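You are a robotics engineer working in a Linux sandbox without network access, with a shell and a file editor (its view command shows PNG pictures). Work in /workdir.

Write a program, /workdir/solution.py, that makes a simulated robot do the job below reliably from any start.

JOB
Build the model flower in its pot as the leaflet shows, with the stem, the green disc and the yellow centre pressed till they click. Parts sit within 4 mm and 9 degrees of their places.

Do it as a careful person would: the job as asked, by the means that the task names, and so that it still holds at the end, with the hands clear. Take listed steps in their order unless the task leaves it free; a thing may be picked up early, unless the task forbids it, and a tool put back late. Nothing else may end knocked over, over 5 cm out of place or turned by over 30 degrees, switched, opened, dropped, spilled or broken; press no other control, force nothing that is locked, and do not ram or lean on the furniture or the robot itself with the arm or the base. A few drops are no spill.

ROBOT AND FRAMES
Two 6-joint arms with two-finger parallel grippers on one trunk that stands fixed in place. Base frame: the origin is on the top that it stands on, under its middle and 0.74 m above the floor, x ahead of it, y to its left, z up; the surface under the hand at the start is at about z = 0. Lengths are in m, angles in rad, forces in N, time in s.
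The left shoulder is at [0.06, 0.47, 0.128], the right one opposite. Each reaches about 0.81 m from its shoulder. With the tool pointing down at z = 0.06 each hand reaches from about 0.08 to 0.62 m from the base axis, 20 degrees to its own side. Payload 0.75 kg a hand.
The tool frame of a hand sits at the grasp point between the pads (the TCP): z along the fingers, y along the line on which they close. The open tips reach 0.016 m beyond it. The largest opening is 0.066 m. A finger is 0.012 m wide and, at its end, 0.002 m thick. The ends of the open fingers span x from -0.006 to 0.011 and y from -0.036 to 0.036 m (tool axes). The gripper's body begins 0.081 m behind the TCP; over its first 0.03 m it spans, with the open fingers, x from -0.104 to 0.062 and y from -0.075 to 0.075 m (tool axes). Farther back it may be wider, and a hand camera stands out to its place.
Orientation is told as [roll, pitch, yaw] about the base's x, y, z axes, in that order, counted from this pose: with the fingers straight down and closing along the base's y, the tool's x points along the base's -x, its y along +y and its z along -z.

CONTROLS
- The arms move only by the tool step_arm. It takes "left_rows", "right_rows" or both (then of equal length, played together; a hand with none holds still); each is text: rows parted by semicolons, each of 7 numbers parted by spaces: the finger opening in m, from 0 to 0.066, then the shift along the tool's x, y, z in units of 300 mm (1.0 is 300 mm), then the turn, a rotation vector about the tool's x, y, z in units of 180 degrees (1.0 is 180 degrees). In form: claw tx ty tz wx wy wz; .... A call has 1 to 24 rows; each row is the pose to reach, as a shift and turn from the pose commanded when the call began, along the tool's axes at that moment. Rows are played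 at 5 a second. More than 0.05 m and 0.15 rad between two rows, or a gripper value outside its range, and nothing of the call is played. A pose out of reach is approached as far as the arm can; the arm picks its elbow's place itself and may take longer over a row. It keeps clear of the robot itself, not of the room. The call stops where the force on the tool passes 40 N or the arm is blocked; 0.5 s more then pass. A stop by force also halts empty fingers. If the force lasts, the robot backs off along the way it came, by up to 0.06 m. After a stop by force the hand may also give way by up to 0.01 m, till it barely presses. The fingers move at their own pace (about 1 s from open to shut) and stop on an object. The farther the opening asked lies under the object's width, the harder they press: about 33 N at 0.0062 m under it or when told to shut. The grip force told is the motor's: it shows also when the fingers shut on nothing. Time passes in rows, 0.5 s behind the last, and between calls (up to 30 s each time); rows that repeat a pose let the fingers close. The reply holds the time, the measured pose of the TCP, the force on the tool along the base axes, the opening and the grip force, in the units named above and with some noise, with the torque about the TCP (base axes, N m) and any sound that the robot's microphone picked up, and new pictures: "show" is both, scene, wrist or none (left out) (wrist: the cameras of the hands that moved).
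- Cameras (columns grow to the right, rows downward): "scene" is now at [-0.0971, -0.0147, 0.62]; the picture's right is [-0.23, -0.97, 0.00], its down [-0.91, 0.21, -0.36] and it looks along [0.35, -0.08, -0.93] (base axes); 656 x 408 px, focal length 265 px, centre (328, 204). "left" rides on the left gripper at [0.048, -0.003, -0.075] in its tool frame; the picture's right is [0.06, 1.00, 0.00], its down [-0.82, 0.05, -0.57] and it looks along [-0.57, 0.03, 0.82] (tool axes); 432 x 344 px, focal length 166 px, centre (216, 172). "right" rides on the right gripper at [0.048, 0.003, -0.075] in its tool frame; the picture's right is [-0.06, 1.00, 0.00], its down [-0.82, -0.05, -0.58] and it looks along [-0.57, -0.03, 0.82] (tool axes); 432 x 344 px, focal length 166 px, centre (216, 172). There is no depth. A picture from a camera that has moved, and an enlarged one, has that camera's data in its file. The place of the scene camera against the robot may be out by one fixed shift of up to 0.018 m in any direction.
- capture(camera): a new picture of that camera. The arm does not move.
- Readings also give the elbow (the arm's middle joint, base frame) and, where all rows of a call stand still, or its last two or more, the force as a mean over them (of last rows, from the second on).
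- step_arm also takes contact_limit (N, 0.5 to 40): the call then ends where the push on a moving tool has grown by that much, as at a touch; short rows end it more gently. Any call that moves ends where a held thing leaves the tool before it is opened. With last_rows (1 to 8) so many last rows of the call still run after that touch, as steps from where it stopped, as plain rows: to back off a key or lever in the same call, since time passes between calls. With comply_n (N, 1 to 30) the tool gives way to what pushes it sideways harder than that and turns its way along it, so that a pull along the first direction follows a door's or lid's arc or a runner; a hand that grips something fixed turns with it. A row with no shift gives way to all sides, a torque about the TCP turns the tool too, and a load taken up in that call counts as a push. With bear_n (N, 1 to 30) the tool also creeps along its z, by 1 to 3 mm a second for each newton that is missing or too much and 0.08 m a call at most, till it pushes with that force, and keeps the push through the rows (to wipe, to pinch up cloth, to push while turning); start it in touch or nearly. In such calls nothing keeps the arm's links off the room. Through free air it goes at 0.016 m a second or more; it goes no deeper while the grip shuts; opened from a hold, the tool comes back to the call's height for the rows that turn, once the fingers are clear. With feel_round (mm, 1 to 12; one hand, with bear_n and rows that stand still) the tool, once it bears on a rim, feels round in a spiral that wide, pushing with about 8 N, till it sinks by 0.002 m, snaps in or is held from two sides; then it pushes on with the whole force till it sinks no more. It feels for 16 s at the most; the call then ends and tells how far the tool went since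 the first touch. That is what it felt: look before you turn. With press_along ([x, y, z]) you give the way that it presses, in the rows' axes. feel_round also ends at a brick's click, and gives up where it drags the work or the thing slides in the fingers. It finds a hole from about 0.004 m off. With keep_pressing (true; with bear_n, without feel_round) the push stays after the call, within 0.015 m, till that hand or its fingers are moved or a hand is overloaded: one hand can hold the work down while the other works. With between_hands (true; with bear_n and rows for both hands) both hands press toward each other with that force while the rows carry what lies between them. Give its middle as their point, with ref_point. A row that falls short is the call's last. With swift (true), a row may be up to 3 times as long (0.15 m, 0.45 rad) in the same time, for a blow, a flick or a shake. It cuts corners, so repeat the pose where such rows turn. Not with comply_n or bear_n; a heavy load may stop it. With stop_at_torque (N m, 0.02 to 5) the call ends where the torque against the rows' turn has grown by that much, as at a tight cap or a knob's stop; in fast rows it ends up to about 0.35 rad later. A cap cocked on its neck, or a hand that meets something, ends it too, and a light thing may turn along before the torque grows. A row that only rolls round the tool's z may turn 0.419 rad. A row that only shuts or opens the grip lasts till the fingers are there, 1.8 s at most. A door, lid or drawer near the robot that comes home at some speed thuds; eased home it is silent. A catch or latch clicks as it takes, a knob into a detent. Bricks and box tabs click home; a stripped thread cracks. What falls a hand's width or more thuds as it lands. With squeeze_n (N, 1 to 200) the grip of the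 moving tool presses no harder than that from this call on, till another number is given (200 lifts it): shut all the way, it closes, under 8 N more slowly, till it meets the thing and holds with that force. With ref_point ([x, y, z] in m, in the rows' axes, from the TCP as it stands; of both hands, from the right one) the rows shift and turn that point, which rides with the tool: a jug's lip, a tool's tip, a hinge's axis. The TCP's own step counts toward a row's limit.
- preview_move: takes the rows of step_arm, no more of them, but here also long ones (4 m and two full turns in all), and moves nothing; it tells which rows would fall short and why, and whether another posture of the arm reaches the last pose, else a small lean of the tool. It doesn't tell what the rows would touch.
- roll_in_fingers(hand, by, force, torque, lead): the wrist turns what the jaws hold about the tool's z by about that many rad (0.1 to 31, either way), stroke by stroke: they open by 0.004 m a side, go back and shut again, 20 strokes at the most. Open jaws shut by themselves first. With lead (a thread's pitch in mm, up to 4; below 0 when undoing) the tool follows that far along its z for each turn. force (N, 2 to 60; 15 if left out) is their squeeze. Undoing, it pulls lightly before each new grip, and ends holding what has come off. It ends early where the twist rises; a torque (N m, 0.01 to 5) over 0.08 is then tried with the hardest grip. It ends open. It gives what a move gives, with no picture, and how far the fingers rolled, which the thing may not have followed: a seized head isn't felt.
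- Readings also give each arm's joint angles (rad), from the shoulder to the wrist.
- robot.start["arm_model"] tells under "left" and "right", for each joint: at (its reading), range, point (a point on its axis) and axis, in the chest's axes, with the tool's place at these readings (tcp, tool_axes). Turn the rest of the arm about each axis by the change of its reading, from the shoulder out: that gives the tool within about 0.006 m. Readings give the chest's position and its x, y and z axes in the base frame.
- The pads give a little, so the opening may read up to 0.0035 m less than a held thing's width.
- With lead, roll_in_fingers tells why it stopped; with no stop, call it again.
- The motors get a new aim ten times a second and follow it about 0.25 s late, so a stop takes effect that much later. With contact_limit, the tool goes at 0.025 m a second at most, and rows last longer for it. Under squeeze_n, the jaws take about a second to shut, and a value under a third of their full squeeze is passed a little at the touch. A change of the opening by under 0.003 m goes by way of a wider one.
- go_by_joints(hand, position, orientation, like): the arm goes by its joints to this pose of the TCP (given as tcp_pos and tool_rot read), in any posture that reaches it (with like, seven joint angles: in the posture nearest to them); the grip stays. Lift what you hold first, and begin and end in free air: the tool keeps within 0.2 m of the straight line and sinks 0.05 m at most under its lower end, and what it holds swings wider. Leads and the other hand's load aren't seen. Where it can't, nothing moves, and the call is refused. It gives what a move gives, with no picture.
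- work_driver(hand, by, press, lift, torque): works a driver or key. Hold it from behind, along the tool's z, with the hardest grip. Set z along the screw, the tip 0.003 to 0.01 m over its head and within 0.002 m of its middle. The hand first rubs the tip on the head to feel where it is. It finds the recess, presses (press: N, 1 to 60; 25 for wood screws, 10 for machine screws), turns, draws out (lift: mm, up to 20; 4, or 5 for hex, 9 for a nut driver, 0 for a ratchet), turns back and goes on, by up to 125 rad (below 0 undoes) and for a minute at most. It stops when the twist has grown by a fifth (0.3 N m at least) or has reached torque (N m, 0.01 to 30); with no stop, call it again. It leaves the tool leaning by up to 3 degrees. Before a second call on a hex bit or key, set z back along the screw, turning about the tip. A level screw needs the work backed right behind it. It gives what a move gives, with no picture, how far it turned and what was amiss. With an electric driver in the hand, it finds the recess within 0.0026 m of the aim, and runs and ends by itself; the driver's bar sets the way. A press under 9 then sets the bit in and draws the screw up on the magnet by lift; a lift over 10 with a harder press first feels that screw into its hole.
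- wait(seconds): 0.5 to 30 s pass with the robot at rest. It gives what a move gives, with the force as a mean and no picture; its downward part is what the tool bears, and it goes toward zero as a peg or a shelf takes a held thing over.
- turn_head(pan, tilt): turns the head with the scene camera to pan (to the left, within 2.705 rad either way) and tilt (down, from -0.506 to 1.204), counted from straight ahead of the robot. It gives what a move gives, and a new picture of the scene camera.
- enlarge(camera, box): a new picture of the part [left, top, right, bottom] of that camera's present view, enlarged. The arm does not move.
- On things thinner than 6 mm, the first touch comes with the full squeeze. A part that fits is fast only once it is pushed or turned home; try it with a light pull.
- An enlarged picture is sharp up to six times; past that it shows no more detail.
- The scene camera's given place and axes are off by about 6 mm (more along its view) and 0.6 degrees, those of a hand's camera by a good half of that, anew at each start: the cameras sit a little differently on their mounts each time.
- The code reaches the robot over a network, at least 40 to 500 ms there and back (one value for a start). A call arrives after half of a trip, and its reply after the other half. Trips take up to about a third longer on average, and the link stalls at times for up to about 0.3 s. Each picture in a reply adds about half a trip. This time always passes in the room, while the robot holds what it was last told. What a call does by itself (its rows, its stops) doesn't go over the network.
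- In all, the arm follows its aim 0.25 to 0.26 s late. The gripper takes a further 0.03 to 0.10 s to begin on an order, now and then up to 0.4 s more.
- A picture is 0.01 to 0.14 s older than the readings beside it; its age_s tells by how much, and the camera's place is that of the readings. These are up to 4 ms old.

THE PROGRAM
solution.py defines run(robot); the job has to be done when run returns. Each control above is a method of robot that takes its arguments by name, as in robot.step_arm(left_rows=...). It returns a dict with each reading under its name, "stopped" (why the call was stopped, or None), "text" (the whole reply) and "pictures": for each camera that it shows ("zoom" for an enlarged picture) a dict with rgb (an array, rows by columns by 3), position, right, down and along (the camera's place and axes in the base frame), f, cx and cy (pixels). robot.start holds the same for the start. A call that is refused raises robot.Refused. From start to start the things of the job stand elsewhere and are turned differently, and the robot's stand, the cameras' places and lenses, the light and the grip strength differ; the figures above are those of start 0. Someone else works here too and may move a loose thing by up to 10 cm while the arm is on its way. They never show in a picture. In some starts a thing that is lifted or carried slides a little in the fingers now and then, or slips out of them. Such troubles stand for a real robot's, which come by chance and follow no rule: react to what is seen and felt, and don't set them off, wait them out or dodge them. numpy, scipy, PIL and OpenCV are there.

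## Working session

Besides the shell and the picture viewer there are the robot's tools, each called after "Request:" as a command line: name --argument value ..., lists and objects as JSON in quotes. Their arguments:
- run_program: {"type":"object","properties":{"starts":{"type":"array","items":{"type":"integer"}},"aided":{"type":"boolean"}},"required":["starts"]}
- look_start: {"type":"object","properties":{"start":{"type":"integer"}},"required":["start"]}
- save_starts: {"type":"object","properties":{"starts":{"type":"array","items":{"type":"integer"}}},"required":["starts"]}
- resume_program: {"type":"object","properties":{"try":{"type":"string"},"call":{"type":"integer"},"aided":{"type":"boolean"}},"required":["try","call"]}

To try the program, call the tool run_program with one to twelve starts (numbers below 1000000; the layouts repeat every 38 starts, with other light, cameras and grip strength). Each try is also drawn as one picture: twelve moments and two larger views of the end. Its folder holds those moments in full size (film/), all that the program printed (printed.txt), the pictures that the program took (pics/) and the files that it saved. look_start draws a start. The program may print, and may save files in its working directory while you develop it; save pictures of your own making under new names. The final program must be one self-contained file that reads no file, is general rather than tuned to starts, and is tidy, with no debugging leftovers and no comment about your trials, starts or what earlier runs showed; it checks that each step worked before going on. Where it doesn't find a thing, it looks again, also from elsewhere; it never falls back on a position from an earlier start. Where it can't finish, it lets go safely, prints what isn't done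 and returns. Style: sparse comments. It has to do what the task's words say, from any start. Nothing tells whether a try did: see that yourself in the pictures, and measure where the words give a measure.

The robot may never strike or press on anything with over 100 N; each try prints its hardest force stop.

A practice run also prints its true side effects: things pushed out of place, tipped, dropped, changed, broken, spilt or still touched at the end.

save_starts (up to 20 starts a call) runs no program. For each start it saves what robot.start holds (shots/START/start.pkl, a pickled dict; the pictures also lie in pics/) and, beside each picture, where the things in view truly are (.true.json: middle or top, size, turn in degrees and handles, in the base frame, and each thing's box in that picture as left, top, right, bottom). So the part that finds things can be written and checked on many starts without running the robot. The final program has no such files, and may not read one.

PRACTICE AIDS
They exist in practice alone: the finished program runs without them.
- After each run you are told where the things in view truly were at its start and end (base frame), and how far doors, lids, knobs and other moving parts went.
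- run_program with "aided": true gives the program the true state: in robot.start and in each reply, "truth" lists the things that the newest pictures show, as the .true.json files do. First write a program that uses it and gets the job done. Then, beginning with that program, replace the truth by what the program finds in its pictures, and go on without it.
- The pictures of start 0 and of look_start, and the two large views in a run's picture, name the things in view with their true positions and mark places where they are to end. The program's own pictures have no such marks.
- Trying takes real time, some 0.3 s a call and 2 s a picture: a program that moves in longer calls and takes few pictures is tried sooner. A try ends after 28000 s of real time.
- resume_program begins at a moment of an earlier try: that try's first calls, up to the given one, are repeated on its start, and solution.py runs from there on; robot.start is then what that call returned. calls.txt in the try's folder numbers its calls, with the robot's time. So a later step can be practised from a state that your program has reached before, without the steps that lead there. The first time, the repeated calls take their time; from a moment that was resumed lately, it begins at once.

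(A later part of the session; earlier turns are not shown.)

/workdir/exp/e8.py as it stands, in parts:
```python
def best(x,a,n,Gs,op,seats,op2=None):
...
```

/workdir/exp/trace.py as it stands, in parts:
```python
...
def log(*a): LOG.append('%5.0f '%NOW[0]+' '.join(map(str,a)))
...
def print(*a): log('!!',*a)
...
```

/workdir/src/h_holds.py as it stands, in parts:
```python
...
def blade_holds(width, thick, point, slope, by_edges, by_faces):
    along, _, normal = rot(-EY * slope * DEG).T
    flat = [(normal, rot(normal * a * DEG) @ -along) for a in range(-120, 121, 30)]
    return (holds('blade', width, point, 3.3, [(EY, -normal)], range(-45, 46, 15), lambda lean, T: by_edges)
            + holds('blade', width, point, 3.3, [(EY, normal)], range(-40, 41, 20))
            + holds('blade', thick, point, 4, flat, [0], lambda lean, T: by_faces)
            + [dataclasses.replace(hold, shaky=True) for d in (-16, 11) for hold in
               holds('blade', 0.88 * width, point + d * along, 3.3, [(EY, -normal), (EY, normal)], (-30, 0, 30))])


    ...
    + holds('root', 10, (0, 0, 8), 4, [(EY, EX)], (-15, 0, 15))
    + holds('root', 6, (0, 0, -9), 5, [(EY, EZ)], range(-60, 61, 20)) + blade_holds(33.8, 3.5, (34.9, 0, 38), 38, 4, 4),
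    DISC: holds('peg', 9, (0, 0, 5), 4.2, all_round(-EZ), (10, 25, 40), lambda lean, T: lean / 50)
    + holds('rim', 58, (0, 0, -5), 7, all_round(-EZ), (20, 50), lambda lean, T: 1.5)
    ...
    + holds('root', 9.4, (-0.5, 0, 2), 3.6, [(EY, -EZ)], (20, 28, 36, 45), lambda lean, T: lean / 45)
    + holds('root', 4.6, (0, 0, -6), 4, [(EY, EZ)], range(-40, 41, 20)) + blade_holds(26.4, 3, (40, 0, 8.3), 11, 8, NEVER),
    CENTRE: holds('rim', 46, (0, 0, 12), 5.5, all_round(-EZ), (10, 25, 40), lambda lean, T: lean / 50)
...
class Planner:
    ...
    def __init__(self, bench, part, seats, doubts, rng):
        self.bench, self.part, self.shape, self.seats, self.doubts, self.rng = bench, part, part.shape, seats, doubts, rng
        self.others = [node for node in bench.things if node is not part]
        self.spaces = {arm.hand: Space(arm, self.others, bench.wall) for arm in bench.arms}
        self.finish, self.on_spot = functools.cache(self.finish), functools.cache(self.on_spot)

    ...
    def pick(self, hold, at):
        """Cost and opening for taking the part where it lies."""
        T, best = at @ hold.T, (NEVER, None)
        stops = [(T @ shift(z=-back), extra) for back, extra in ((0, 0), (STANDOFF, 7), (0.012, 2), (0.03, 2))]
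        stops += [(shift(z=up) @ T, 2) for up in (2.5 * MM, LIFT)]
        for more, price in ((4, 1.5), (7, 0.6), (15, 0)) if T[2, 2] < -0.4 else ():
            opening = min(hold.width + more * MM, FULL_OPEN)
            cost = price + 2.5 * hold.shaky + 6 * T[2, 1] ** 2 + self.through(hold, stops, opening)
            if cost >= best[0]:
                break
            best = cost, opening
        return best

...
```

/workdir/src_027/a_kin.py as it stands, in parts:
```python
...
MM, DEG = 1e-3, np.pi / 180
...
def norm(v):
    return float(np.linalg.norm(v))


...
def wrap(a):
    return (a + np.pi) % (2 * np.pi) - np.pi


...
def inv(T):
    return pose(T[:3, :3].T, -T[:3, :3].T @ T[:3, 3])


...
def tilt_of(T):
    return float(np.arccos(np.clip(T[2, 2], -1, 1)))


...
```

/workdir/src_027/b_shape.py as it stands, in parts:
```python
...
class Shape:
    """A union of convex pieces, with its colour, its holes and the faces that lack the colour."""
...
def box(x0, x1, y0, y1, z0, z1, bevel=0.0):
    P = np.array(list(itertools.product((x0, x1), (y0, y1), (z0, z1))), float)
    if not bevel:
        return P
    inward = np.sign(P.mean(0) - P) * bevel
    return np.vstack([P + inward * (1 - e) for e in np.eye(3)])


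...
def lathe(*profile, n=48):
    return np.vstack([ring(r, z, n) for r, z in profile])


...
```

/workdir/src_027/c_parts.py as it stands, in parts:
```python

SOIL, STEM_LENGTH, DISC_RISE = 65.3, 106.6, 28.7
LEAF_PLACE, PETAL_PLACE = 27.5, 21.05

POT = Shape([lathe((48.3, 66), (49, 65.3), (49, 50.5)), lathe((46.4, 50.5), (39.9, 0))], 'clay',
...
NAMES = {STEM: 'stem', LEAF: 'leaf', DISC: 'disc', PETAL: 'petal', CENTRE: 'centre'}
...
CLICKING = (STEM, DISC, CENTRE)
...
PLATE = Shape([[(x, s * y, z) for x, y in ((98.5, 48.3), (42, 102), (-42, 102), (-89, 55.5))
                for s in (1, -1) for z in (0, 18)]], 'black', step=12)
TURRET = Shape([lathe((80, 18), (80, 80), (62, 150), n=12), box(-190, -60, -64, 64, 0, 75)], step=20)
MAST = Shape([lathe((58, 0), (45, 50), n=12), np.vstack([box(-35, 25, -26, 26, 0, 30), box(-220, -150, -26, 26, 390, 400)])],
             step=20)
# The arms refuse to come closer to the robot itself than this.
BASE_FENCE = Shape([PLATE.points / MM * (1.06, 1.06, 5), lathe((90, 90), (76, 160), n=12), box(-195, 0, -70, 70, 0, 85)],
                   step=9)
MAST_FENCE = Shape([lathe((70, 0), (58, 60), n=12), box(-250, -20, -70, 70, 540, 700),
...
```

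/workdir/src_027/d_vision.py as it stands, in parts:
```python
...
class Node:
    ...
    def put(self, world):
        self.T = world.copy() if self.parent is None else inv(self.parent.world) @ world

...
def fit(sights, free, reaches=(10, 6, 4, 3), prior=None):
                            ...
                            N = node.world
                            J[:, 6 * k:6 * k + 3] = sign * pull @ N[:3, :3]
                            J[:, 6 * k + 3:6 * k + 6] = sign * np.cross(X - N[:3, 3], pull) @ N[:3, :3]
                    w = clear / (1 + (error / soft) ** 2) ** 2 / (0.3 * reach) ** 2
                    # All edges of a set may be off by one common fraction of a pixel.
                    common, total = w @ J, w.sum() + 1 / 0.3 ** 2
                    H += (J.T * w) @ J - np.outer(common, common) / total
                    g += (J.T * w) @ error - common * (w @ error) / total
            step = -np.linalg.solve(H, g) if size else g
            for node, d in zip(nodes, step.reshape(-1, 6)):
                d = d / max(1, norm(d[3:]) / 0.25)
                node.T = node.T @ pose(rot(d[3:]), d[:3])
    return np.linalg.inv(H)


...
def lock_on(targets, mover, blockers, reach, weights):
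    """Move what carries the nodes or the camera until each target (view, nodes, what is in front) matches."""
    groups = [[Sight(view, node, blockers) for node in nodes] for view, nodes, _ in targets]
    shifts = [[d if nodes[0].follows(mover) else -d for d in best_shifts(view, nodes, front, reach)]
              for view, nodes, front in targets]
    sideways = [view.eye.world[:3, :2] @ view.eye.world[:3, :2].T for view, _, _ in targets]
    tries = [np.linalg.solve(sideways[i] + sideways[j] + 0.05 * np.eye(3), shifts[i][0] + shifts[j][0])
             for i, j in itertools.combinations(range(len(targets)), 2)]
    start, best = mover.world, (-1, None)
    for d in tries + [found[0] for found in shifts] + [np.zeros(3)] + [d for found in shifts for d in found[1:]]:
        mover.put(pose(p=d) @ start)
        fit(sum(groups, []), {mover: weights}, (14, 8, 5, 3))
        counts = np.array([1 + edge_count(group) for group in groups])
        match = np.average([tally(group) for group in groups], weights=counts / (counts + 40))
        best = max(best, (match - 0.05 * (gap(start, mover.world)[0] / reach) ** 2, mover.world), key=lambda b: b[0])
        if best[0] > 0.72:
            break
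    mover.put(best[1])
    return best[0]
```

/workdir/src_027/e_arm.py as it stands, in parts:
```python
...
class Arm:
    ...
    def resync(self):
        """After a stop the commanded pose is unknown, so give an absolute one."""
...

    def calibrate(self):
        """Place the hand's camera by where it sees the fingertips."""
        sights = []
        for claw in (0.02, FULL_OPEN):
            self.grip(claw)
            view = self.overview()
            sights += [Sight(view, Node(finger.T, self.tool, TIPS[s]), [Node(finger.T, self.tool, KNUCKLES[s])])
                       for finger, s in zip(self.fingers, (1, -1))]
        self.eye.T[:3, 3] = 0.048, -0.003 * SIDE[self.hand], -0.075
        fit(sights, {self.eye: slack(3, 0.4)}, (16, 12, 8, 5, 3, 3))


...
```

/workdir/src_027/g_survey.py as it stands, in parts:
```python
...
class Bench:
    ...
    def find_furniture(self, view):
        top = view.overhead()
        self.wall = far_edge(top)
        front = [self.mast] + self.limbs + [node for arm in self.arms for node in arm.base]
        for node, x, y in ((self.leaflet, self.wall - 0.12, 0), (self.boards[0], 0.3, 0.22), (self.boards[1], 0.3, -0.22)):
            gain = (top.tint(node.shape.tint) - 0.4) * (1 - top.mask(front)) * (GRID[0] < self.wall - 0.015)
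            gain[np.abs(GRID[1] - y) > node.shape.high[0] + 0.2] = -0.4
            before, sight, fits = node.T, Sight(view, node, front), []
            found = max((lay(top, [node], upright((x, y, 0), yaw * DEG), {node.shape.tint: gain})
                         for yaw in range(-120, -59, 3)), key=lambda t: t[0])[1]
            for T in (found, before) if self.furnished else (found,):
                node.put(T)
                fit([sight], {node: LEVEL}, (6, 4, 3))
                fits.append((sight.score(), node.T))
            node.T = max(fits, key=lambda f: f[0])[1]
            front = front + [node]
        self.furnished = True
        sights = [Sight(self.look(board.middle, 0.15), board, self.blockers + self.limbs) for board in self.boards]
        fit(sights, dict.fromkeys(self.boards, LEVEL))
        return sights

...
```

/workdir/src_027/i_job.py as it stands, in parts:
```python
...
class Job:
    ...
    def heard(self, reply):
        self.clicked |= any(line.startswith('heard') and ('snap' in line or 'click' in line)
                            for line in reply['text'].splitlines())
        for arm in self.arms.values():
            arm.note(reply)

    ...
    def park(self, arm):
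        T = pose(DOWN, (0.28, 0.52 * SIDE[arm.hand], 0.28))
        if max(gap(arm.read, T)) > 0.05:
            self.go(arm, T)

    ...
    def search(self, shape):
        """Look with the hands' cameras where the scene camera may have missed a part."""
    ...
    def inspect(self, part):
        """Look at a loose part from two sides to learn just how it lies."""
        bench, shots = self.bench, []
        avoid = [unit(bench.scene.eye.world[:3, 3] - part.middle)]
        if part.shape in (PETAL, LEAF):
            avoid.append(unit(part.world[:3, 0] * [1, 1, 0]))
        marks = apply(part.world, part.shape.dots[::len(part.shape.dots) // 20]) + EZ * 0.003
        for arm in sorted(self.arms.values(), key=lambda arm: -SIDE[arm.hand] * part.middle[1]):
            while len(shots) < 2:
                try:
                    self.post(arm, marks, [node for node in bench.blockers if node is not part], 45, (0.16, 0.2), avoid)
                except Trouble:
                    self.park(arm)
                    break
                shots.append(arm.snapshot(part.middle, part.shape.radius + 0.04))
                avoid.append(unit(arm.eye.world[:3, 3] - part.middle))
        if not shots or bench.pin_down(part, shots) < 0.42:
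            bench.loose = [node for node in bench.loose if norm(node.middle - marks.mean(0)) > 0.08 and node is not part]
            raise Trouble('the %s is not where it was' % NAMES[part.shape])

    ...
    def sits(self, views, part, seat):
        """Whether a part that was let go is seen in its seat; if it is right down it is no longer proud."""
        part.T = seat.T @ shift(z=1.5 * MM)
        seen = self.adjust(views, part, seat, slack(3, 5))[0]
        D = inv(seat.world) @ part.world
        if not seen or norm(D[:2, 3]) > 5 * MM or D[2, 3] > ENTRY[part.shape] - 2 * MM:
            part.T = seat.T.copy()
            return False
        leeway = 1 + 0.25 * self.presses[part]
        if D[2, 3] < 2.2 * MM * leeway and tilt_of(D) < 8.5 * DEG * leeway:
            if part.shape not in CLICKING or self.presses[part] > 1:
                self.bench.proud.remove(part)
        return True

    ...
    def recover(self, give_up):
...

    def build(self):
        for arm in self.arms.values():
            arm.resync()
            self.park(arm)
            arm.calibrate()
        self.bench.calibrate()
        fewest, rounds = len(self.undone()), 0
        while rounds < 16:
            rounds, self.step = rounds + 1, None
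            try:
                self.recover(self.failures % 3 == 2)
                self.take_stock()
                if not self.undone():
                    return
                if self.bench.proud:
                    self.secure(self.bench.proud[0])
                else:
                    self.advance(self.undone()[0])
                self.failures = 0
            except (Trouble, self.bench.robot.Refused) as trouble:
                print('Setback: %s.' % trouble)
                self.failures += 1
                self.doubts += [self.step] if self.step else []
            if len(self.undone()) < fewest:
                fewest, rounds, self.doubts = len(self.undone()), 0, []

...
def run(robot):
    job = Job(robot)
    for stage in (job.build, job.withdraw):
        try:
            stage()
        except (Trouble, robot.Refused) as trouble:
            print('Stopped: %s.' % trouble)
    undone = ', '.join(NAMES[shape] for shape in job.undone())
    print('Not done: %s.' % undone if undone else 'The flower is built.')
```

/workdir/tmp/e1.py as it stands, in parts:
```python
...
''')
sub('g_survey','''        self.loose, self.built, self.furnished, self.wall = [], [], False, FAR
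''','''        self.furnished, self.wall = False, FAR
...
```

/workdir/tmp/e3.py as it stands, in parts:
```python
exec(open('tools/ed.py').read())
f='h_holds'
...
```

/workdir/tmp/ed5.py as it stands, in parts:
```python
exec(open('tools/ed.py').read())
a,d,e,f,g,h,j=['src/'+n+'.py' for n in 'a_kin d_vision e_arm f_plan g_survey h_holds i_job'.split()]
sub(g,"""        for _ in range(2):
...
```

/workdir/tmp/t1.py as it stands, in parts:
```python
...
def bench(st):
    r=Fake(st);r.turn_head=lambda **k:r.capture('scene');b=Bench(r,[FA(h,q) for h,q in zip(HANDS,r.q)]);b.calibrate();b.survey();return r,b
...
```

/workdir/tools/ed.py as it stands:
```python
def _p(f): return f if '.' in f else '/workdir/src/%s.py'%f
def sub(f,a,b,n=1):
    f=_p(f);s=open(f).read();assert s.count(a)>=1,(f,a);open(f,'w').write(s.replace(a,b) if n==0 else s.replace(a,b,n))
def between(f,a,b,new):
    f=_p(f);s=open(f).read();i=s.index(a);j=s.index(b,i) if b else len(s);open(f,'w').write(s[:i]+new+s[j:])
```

```bash
cd /workdir && python3 - <<'EOF'
import glob,re,collections
C=collections.defaultdict(lambda:[0,0])
for f in glob.glob('runs/02[5-8]_start*/log.txt'):
    L=open(f).read().split('\n');cur=None
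    for l in L:
        m=re.search(r'take (\w+) \w:(\w+/\d+)',l)
        if m: cur=m[1]+' '+m[2];C[cur][0]+=1
        elif cur and '!!' in l:
            if 'not where' not in l: C[cur][1]+=1
            cur=None
        elif ' plan ' in l: cur=None
print({k:tuple(v) for k,v in sorted(C.items())})
EOF
cat src/a_kin.py src/b_shape.py; cat src/*.py | awk 'length>120{print NR": "length": "substr($0,1,60)}'
```

```text
{'centre rim/46': (30, 0), 'disc peg/9': (33, 0), 'leaf blade/30': (1, 0), 'leaf blade/34': (98, 2), 'leaf blade/4': (4, 0), 'leaf blade/5': (1, 0), 'leaf root/10': (21, 0), 'leaf root/11': (1, 0), 'leaf root/6': (4, 0), 'petal blade/23': (11, 6), 'petal blade/24': (2, 2), 'petal blade/26': (13, 0), 'petal blade/3': (7, 0), 'petal blade/6': (1, 1), 'petal root/11': (17, 2), 'petal root/6': (1, 0), 'petal root/9': (271, 5), 'stem middle/16': (34, 0)}
"""Builds the model flower: stem, leaves, disc, petals and centre, each steered in by camera."""
import collections
import contextlib
import dataclasses
import functools
import heapq
import itertools

import cv2
import numpy as np
from scipy.optimize import linear_sum_assignment
from scipy.spatial import ConvexHull
from scipy.spatial.transform import Rotation

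MM, DEG = 1e-3, np.pi / 180
EX, EY, EZ = np.eye(3)
HANDS = ('left', 'right')
SIDE = {'left': 1, 'right': -1}
OTHER = {'left': 'right', 'right': 'left'}
NEAR, FAR, WIDE, CELL = -0.14, 0.82, 0.62, 0.004
GRID = np.mgrid[FAR:NEAR:-CELL, WIDE:-WIDE:-CELL]


# ---------------------------------------------------------------- poses

def norm(v):
    return float(np.linalg.norm(v))


def unit(v):
    v = np.asarray(v, float)
    return v / (np.linalg.norm(v, axis=-1, keepdims=True) + 1e-12)


def wrap(a):
    return (a + np.pi) % (2 * np.pi) - np.pi


def rot(v):
    return cv2.Rodrigues(np.asarray(v, float))[0]


def rotvec(R):
    return Rotation.from_matrix(R[:3, :3]).as_rotvec()


def pose(R=None, p=None):
    T = np.eye(4)
    if R is not None:
        T[:3, :3] = R
    if p is not None:
        T[:3, 3] = p
    return T


def shift(x=0.0, y=0.0, z=0.0):
    return pose(p=(x, y, z))


def turn(axis, angle):
    return pose(rot(np.asarray(axis) * angle))


def inv(T):
    return pose(T[:3, :3].T, -T[:3, :3].T @ T[:3, 3])


def apply(T, P):
    return np.asarray(P) @ T[:3, :3].T + T[:3, 3]


def blend(A, B, s):
    R = A[:3, :3] @ rot(s * rotvec(A[:3, :3].T @ B[:3, :3]))
    return pose(R, A[:3, 3] + s * (B[:3, 3] - A[:3, 3]))


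def gap(A, B):
    return norm(A[:3, 3] - B[:3, 3]), norm(rotvec(A[:3, :3].T @ B[:3, :3]))


def tilt_of(T):
    return float(np.arccos(np.clip(T[2, 2], -1, 1)))


def yaw_of(T):
    return float(np.arctan2(T[1, 0], T[0, 0]))


def upright(p, yaw):
    return pose(rot(EZ * yaw), p)


# ---------------------------------------------------------------- arm kinematics

UPPER, CRANK, FORE, WRIST = 0.3, 0.0595, 0.3, 0.1998
Q_LOW = np.array([-3.054, -1.815, 0.035, -3.054, 0.15, -3.054])
Q_HIGH = np.array([3.054, 1.221, 3.106, 3.054, 2.199, 3.054])


def shoulder(hand):
    return np.array([0.06, 0.47 * SIDE[hand], 0.128])


def chain(hand, q):
    """Tool pose, elbow and wrist for six joint angles."""
    R = rot(EZ * q[0]) @ rot(EY * q[1])
    elbow = shoulder(hand) + R @ [CRANK, 0, UPPER]
    R = R @ rot(EY * q[2])
    wrist = elbow + R[:, 2] * FORE
    R = R @ rot(EZ * q[3]) @ rot(EY * q[4]) @ rot(EZ * q[5])
    return pose(R, wrist + R[:, 2] * WRIST), elbow, wrist


def fk(hand, q):
    return chain(hand, q)[0]


def ik(hand, T, margin=0.03):
    """Elbow-up joint angles for a tool pose, or None."""
    w = T[:3, 3] - T[:3, 2] * WRIST - shoulder(hand)
    r, upper = np.hypot(w[0], w[1]), np.hypot(UPPER, CRANK)
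    c = (w @ w - upper ** 2 - FORE ** 2) / (2 * upper * FORE)
    if abs(c) > 1 - margin or r < 0.05:
        return None
    bend, crank = np.arccos(c), np.arctan2(CRANK, UPPER)
    q0 = np.arctan2(w[1], w[0])
    q1 = np.arctan2(r, w[2]) - np.arctan2(FORE * np.sin(bend), upper + FORE * c) - crank
    q2 = bend + crank
    M = (rot(EZ * q0) @ rot(EY * (q1 + q2))).T @ T[:3, :3]
    q3, q4 = np.arctan2(M[1, 2], M[0, 2]), np.arccos(np.clip(M[2, 2], -1, 1))
    q5 = np.arctan2(M[2, 1], -M[2, 0])
    q = np.array([q0, q1, q2, q3, q4, q5])
    return q if np.all(q > Q_LOW + margin) and np.all(q < Q_HIGH - margin) else None


DOWN = np.diag([-1.0, 1.0, -1.0])


def read_pose(reply, hand):
    R = Rotation.from_euler('xyz', reply[hand + '_tool_rot']).as_matrix() @ DOWN
    return pose(R, reply[hand + '_tcp_pos'])


def jacobian(hand, q):
    T = fk(hand, q)
    moved = [fk(hand, q + d) for d in np.eye(6) * 1e-5]
    return np.array([np.r_[U[:3, 3] - T[:3, 3], rotvec(U[:3, :3] @ T[:3, :3].T)] for U in moved]).T / 1e-5


def read_joints(reply, hand):
    """Joint angles, sharpened by the finer reading of the tool's pose."""
    s = -SIDE[hand]
    q = np.array(reply[hand + '_joint angles'])[[0, 1, 3, 4, 5, 6]] * [s, 1, 1, s, 1, s]
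    T, U = fk(hand, q), read_pose(reply, hand)
    weight = np.array([5, 5, 5, 0.5, 0.5, 0.5])
    J = jacobian(hand, q) * weight[:, None]
    error = np.r_[U[:3, 3] - T[:3, 3], rotvec(U[:3, :3] @ T[:3, :3].T)] * weight
    return q + np.linalg.solve(J.T @ J + np.eye(6), J.T @ error)


# ---------------------------------------------------------------- shapes (sizes in mm)

class Shape:
    """A union of convex pieces, with its colour, its holes and the faces that lack the colour."""

    def __init__(self, pieces, tint=None, holes=(), step=4, bare=()):
        self.pieces = [np.asarray(p, float) * MM for p in pieces]
        self.holes = [np.asarray(h, float) * MM for h in holes]
        self.bare = [np.asarray(b, float) * MM for b in bare]
        self.tint, self.step = tint, step * MM
        self.points = np.vstack(self.pieces)
        self.low, self.high = self.points.min(0), self.points.max(0)
        self.middle = (self.low + self.high) / 2
        self.radius = np.linalg.norm(self.points - self.middle, axis=1).max()
        planes = [np.unique(ConvexHull(p).equations.round(6), axis=0) for p in self.pieces]
        self.planes = np.vstack(planes).astype(np.float32)
        self.starts = np.cumsum([0] + [len(p) for p in planes[:-1]])

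    def distance(self, P):
        """Lower bound of each point's distance; negative inside."""
        d = self.planes[:, :3] @ P.T.astype(np.float32) + self.planes[:, 3:]
        return np.min([part.max(0) for part in np.split(d, self.starts[1:])], axis=0)

    def hides(self, eye, P, grow=0.0, first=0):
        """Which of the points P lie behind the shape, seen from eye."""
        slope = self.planes[:, :3] @ (P - eye).T
        slope[np.abs(slope) < 1e-12] = 1e-12
        t = (grow - self.planes[:, :3] @ eye - self.planes[:, 3])[:, None] / slope
        enter = np.maximum.reduceat(np.where(slope < 0, t, 0), self.starts)
        leave = np.minimum.reduceat(np.where(slope > 0, t, 1), self.starts)
        return (enter < np.minimum(leave, 1))[first:].any(0)

    def dots(self):
        """Points spread over the surface."""
        found, step = [], self.step
        for piece in self.pieces:
            for tri in piece[ConvexHull(piece).simplices]:
                n = int(2 * np.linalg.norm(tri - np.roll(tri, 1, 0), axis=1).max() / step) + 1
                i, j = np.triu_indices(n + 1)
                found.append(np.c_[i, j - i, n - j] / n @ tri)
        P = np.vstack([self.points] + found)
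        P = P[self.distance(P) > -0.2 * MM]
        P = P[np.unique(np.round(P / step), axis=0, return_index=True)[1]]
        corners = np.unique(np.round(self.points / step * 3), axis=0, return_index=True)[1]
        return np.unique(np.vstack([P, self.points[corners]]), axis=0)


def box(x0, x1, y0, y1, z0, z1, bevel=0.0):
    P = np.array(list(itertools.product((x0, x1), (y0, y1), (z0, z1))), float)
    if not bevel:
        return P
    inward = np.sign(P.mean(0) - P) * bevel
    return np.vstack([P + inward * (1 - e) for e in np.eye(3)])


def ring(r, z, n=48):
    a = np.arange(n) * 2 * np.pi / n
    return np.c_[r * np.cos(a), r * np.sin(a), np.full(n, z)]


def lathe(*profile, n=48):
    return np.vstack([ring(r, z, n) for r, z in profile])


def slot(x, length, width, z, angle=0.0):
    a, b = length / 2, width / 2
    return apply(turn(EZ, angle), [(x + a, b, z), (x - a, b, z), (x - a, -b, z), (x + a, -b, z)])


def blade(tip, slope, thick, stations):
    """A flat blade; stations are (distance from the tip, half width)."""
    c, s = np.cos(slope * DEG), np.sin(slope * DEG)
    cuts = [[(tip[0] - d * c + t * s, side * w, tip[1] - d * s - t * c) for side in (-1, 1) for t in (0, thick)]
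            for d, w in stations]
    return [a + b for a, b in zip(cuts, cuts[1:])]
303: 125: MAST = Shape([lathe((58, 0), (45, 50), n=12), np.vstack([box
306: 121: BASE_FENCE = Shape([PLATE.points / MM * (1.06, 1.06, 5), lat
1124: 123:         for node, x, y in ((self.leaflet, self.wall - 0.12, 
1375: 123:     + holds('root', 4.6, (0, 0, -6), 4, [(EY, EZ)], range(-4
1419: 122:         self.bench, self.part, self.shape, self.seats, self.
1704: 121:             bench.loose = [node for node in bench.loose if n
```

```bash
cd /workdir && cat > tmp/e4.py <<'EOF'
exec(open('tools/ed.py').read())
sub('h_holds','2.5 * hold.shaky','6 * hold.shaky')
sub('c_parts','''MAST = Shape([lathe((58, 0), (45, 50), n=12), np.vstack([box(-35, 25, -26, 26, 0, 30), box(-220, -150, -26, 26, 390, 400)])],
             step=20)''','''MAST = Shape([lathe((58, 0), (45, 50), n=12),
              np.vstack([box(-35, 25, -26, 26, 0, 30), box(-220, -150, -26, 26, 390, 400)])], step=20)''')
sub('c_parts','''BASE_FENCE = Shape([PLATE.points / MM * (1.06, 1.06, 5), lathe((90, 90), (76, 160), n=12), box(-195, 0, -70, 70, 0, 85)],
                   step=9)''','''BASE_FENCE = Shape([PLATE.points / MM * (1.06, 1.06, 5), lathe((90, 90), (76, 160), n=12),
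                    box(-195, 0, -70, 70, 0, 85)], step=9)''')
sub('c_parts','''

SOIL, STEM_LENGTH''','''

# ---------------------------------------------------------------- the kit and the robot (sizes in mm)

SOIL, STEM_LENGTH''')
sub('b_shape','shapes (sizes in mm)','shapes')
sub('g_survey','''        for node, x, y in ((self.leaflet, self.wall - 0.12, 0), (self.boards[0], 0.3, 0.22), (self.boards[1], 0.3, -0.22)):
''','''        for node, x, y in zip([self.leaflet] + self.boards, (self.wall - 0.12, 0.3, 0.3), (0, 0.22, -0.22)):
''')
sub('h_holds','''range(-40, 41, 20)) + blade_holds(26.4''','''range(-40, 41, 20))
    + blade_holds(26.4''')
sub('h_holds','''range(-60, 61, 20)) + blade_holds(33.8''','''range(-60, 61, 20))
    + blade_holds(33.8''')
sub('h_holds','''        self.bench, self.part, self.shape, self.seats, self.doubts, self.rng = bench, part, part.shape, seats, doubts, rng
''','''        self.bench, self.part, self.shape = bench, part, part.shape
        self.seats, self.doubts, self.rng = seats, doubts, rng
''')
f='i_job'
sub(f,'''            bench.loose = [node for node in bench.loose if norm(node.middle - marks.mean(0)) > 0.08 and node is not part]
''','''            bench.loose = [n for n in bench.loose if norm(n.middle - marks.mean(0)) > 0.08 and n is not part]
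''')
sub(f,'''        if D[2, 3] < 2.2 * MM * leeway and tilt_of(D) < 8.5 * DEG * leeway:
            if part.shape not in CLICKING or self.presses[part] > 1:
                self.bench.proud.remove(part)
''','''        down = D[2, 3] < 2.2 * MM * leeway and tilt_of(D) < 8.5 * DEG * leeway
        if down and (part.shape not in CLICKING or self.presses[part] > 2):
            self.bench.proud.remove(part)
            if part.shape in CLICKING:
                print('The %s is pressed down, but no click was heard.' % NAMES[part.shape])
''')
EOF
python3 tmp/e4.py; cat src/*.py > tmp/all.py; python3 - <<'EOF'
import ast,collections
s=open('/workdir/tmp/all.py').read();t=ast.parse(s)
loads=collections.Counter();defs=set()
for n in ast.walk(t):
    if isinstance(n,ast.Name): (loads.update([n.id]) if isinstance(n.ctx,ast.Load) else defs.add(n.id))
    elif isinstance(n,ast.Attribute): (loads.update([n.attr]) if isinstance(n.ctx,ast.Load) else defs.add(n.attr))
    elif isinstance(n,(ast.FunctionDef,ast.ClassDef)): defs.add(n.name)
    elif isinstance(n,ast.alias): defs.add((n.asname or n.name))
print('unused',[d for d in defs if not loads[d]])
for f in ast.walk(t):
    if isinstance(f,ast.FunctionDef):
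        L={n.id for n in ast.walk(f) if isinstance(n,ast.Name) and isinstance(n.ctx,ast.Load)}
        S={n.id for n in ast.walk(f) if isinstance(n,ast.Name) and isinstance(n.ctx,ast.Store)}|{a.arg for a in f.args.args}
        if S-L-{'_'}: print(f.name,S-L-{'_'})
EOF
grep -n "= fit(\|return fit\|= lock_on\|if lock_on" tmp/all.py; grep -n "#" tmp/all.py | grep -v -- "-----" | cut -c1-140; grep -n "chain(" tmp/all.py | cut -c1-90
```

```text
unused ['__init__', 'wrap', '_', 'run']
sample {'self'}
back_off {'self'}
263:# What each part goes into, and its places there.
269:# How far above its place a part begins to enter.
272:# The ways a part can lie, as (roll, pitch); the usual one comes first.
307:# The arms refuse to come closer to the robot itself than this.
606:                    # All edges of a set may be off by one common fraction of a pixel.
1087:        # Proud parts are those built ones that are not known to be right down in their seats.
1475:            # The hidden socket may lie an eighth of a turn further round.
1595:# Height of the mouth above the seat, and the elevation from which the other hand watches it.
2031:        # What lies by the pot is harder to get at once the flower spreads over it.
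104:def chain(hand, q):
115:    return chain(hand, q)[0]
686:    T, _, wrist = chain(hand, q)
```

```bash
cd /workdir && cat > tmp/e5.py <<'EOF'
exec(open('tools/ed.py').read())
sub('a_kin','''def wrap(a):
    return (a + np.pi) % (2 * np.pi) - np.pi


''','')
sub('a_kin','Tool pose, elbow and wrist for','Tool pose and wrist for')
sub('a_kin','WRIST), elbow, wrist','WRIST), wrist')
sub('e_arm','T, _, wrist = chain','T, wrist = chain')
sub('d_vision','''            step = -np.linalg.solve(H, g) if size else g
            for node, d in zip(nodes, step.reshape(-1, 6)):''','''            for node, d in zip(nodes, -np.linalg.solve(H, g).reshape(-1, 6)):''')
sub('d_vision','''    return np.linalg.inv(H)
''','')
sub('d_vision','''    mover.put(best[1])
    return best[0]
''','''    mover.put(best[1])
''')
f='i_job'
sub(f,'''    def build(self):
        for arm in self.arms.values():
            arm.resync()
            self.park(arm)
            arm.calibrate()
        self.bench.calibrate()
        fewest''','''    def calibrate(self):
        for arm in self.arms.values():
            arm.resync()
            self.park(arm)
            arm.calibrate()
        self.bench.calibrate()

    def build(self):
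        fewest''')
sub(f,'''            try:
                self.recover(self.failures % 3 == 2)''','''            try:
                if not self.bench.furnished:
                    self.calibrate()
                self.recover(self.failures % 3 == 2)''')
sub(f,'''        except (Trouble, robot.Refused) as trouble:
            print('Stopped''','''        except Exception as trouble:
            print('Stopped''')
EOF
python3 tmp/e5.py && sh mk.sh && sed -n '/def undone/,$p' src/i_job.py
```

```text
    def undone(self):
        built = [part.shape for part in self.bench.built if part not in self.bench.proud]
        return [shape for shape, count in COUNTS.items() for _ in range(count - built.count(shape))]

    def calibrate(self):
        for arm in self.arms.values():
            arm.resync()
            self.park(arm)
            arm.calibrate()
        self.bench.calibrate()

    def build(self):
        fewest, rounds = len(self.undone()), 0
        while rounds < 16:
            rounds, self.step = rounds + 1, None
            try:
                if not self.bench.furnished:
                    self.calibrate()
                self.recover(self.failures % 3 == 2)
                self.take_stock()
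                if not self.undone():
                    return
                if self.bench.proud:
                    self.secure(self.bench.proud[0])
                else:
                    self.advance(self.undone()[0])
                self.failures = 0
            except (Trouble, self.bench.robot.Refused) as trouble:
                print('Setback: %s.' % trouble)
                self.failures += 1
                self.doubts += [self.step] if self.step else []
            if len(self.undone()) < fewest:
                fewest, rounds, self.doubts = len(self.undone()), 0, []

    def withdraw(self):
        self.recover(True)
        for arm in self.arms.values():
            self.park(arm)


def run(robot):
    job = Job(robot)
    for stage in (job.build, job.withdraw):
        try:
            stage()
        except Exception as trouble:
            print('Stopped: %s.' % trouble)
    undone = ', '.join(NAMES[shape] for shape in job.undone())
    print('Not done: %s.' % undone if undone else 'The flower is built.')
```

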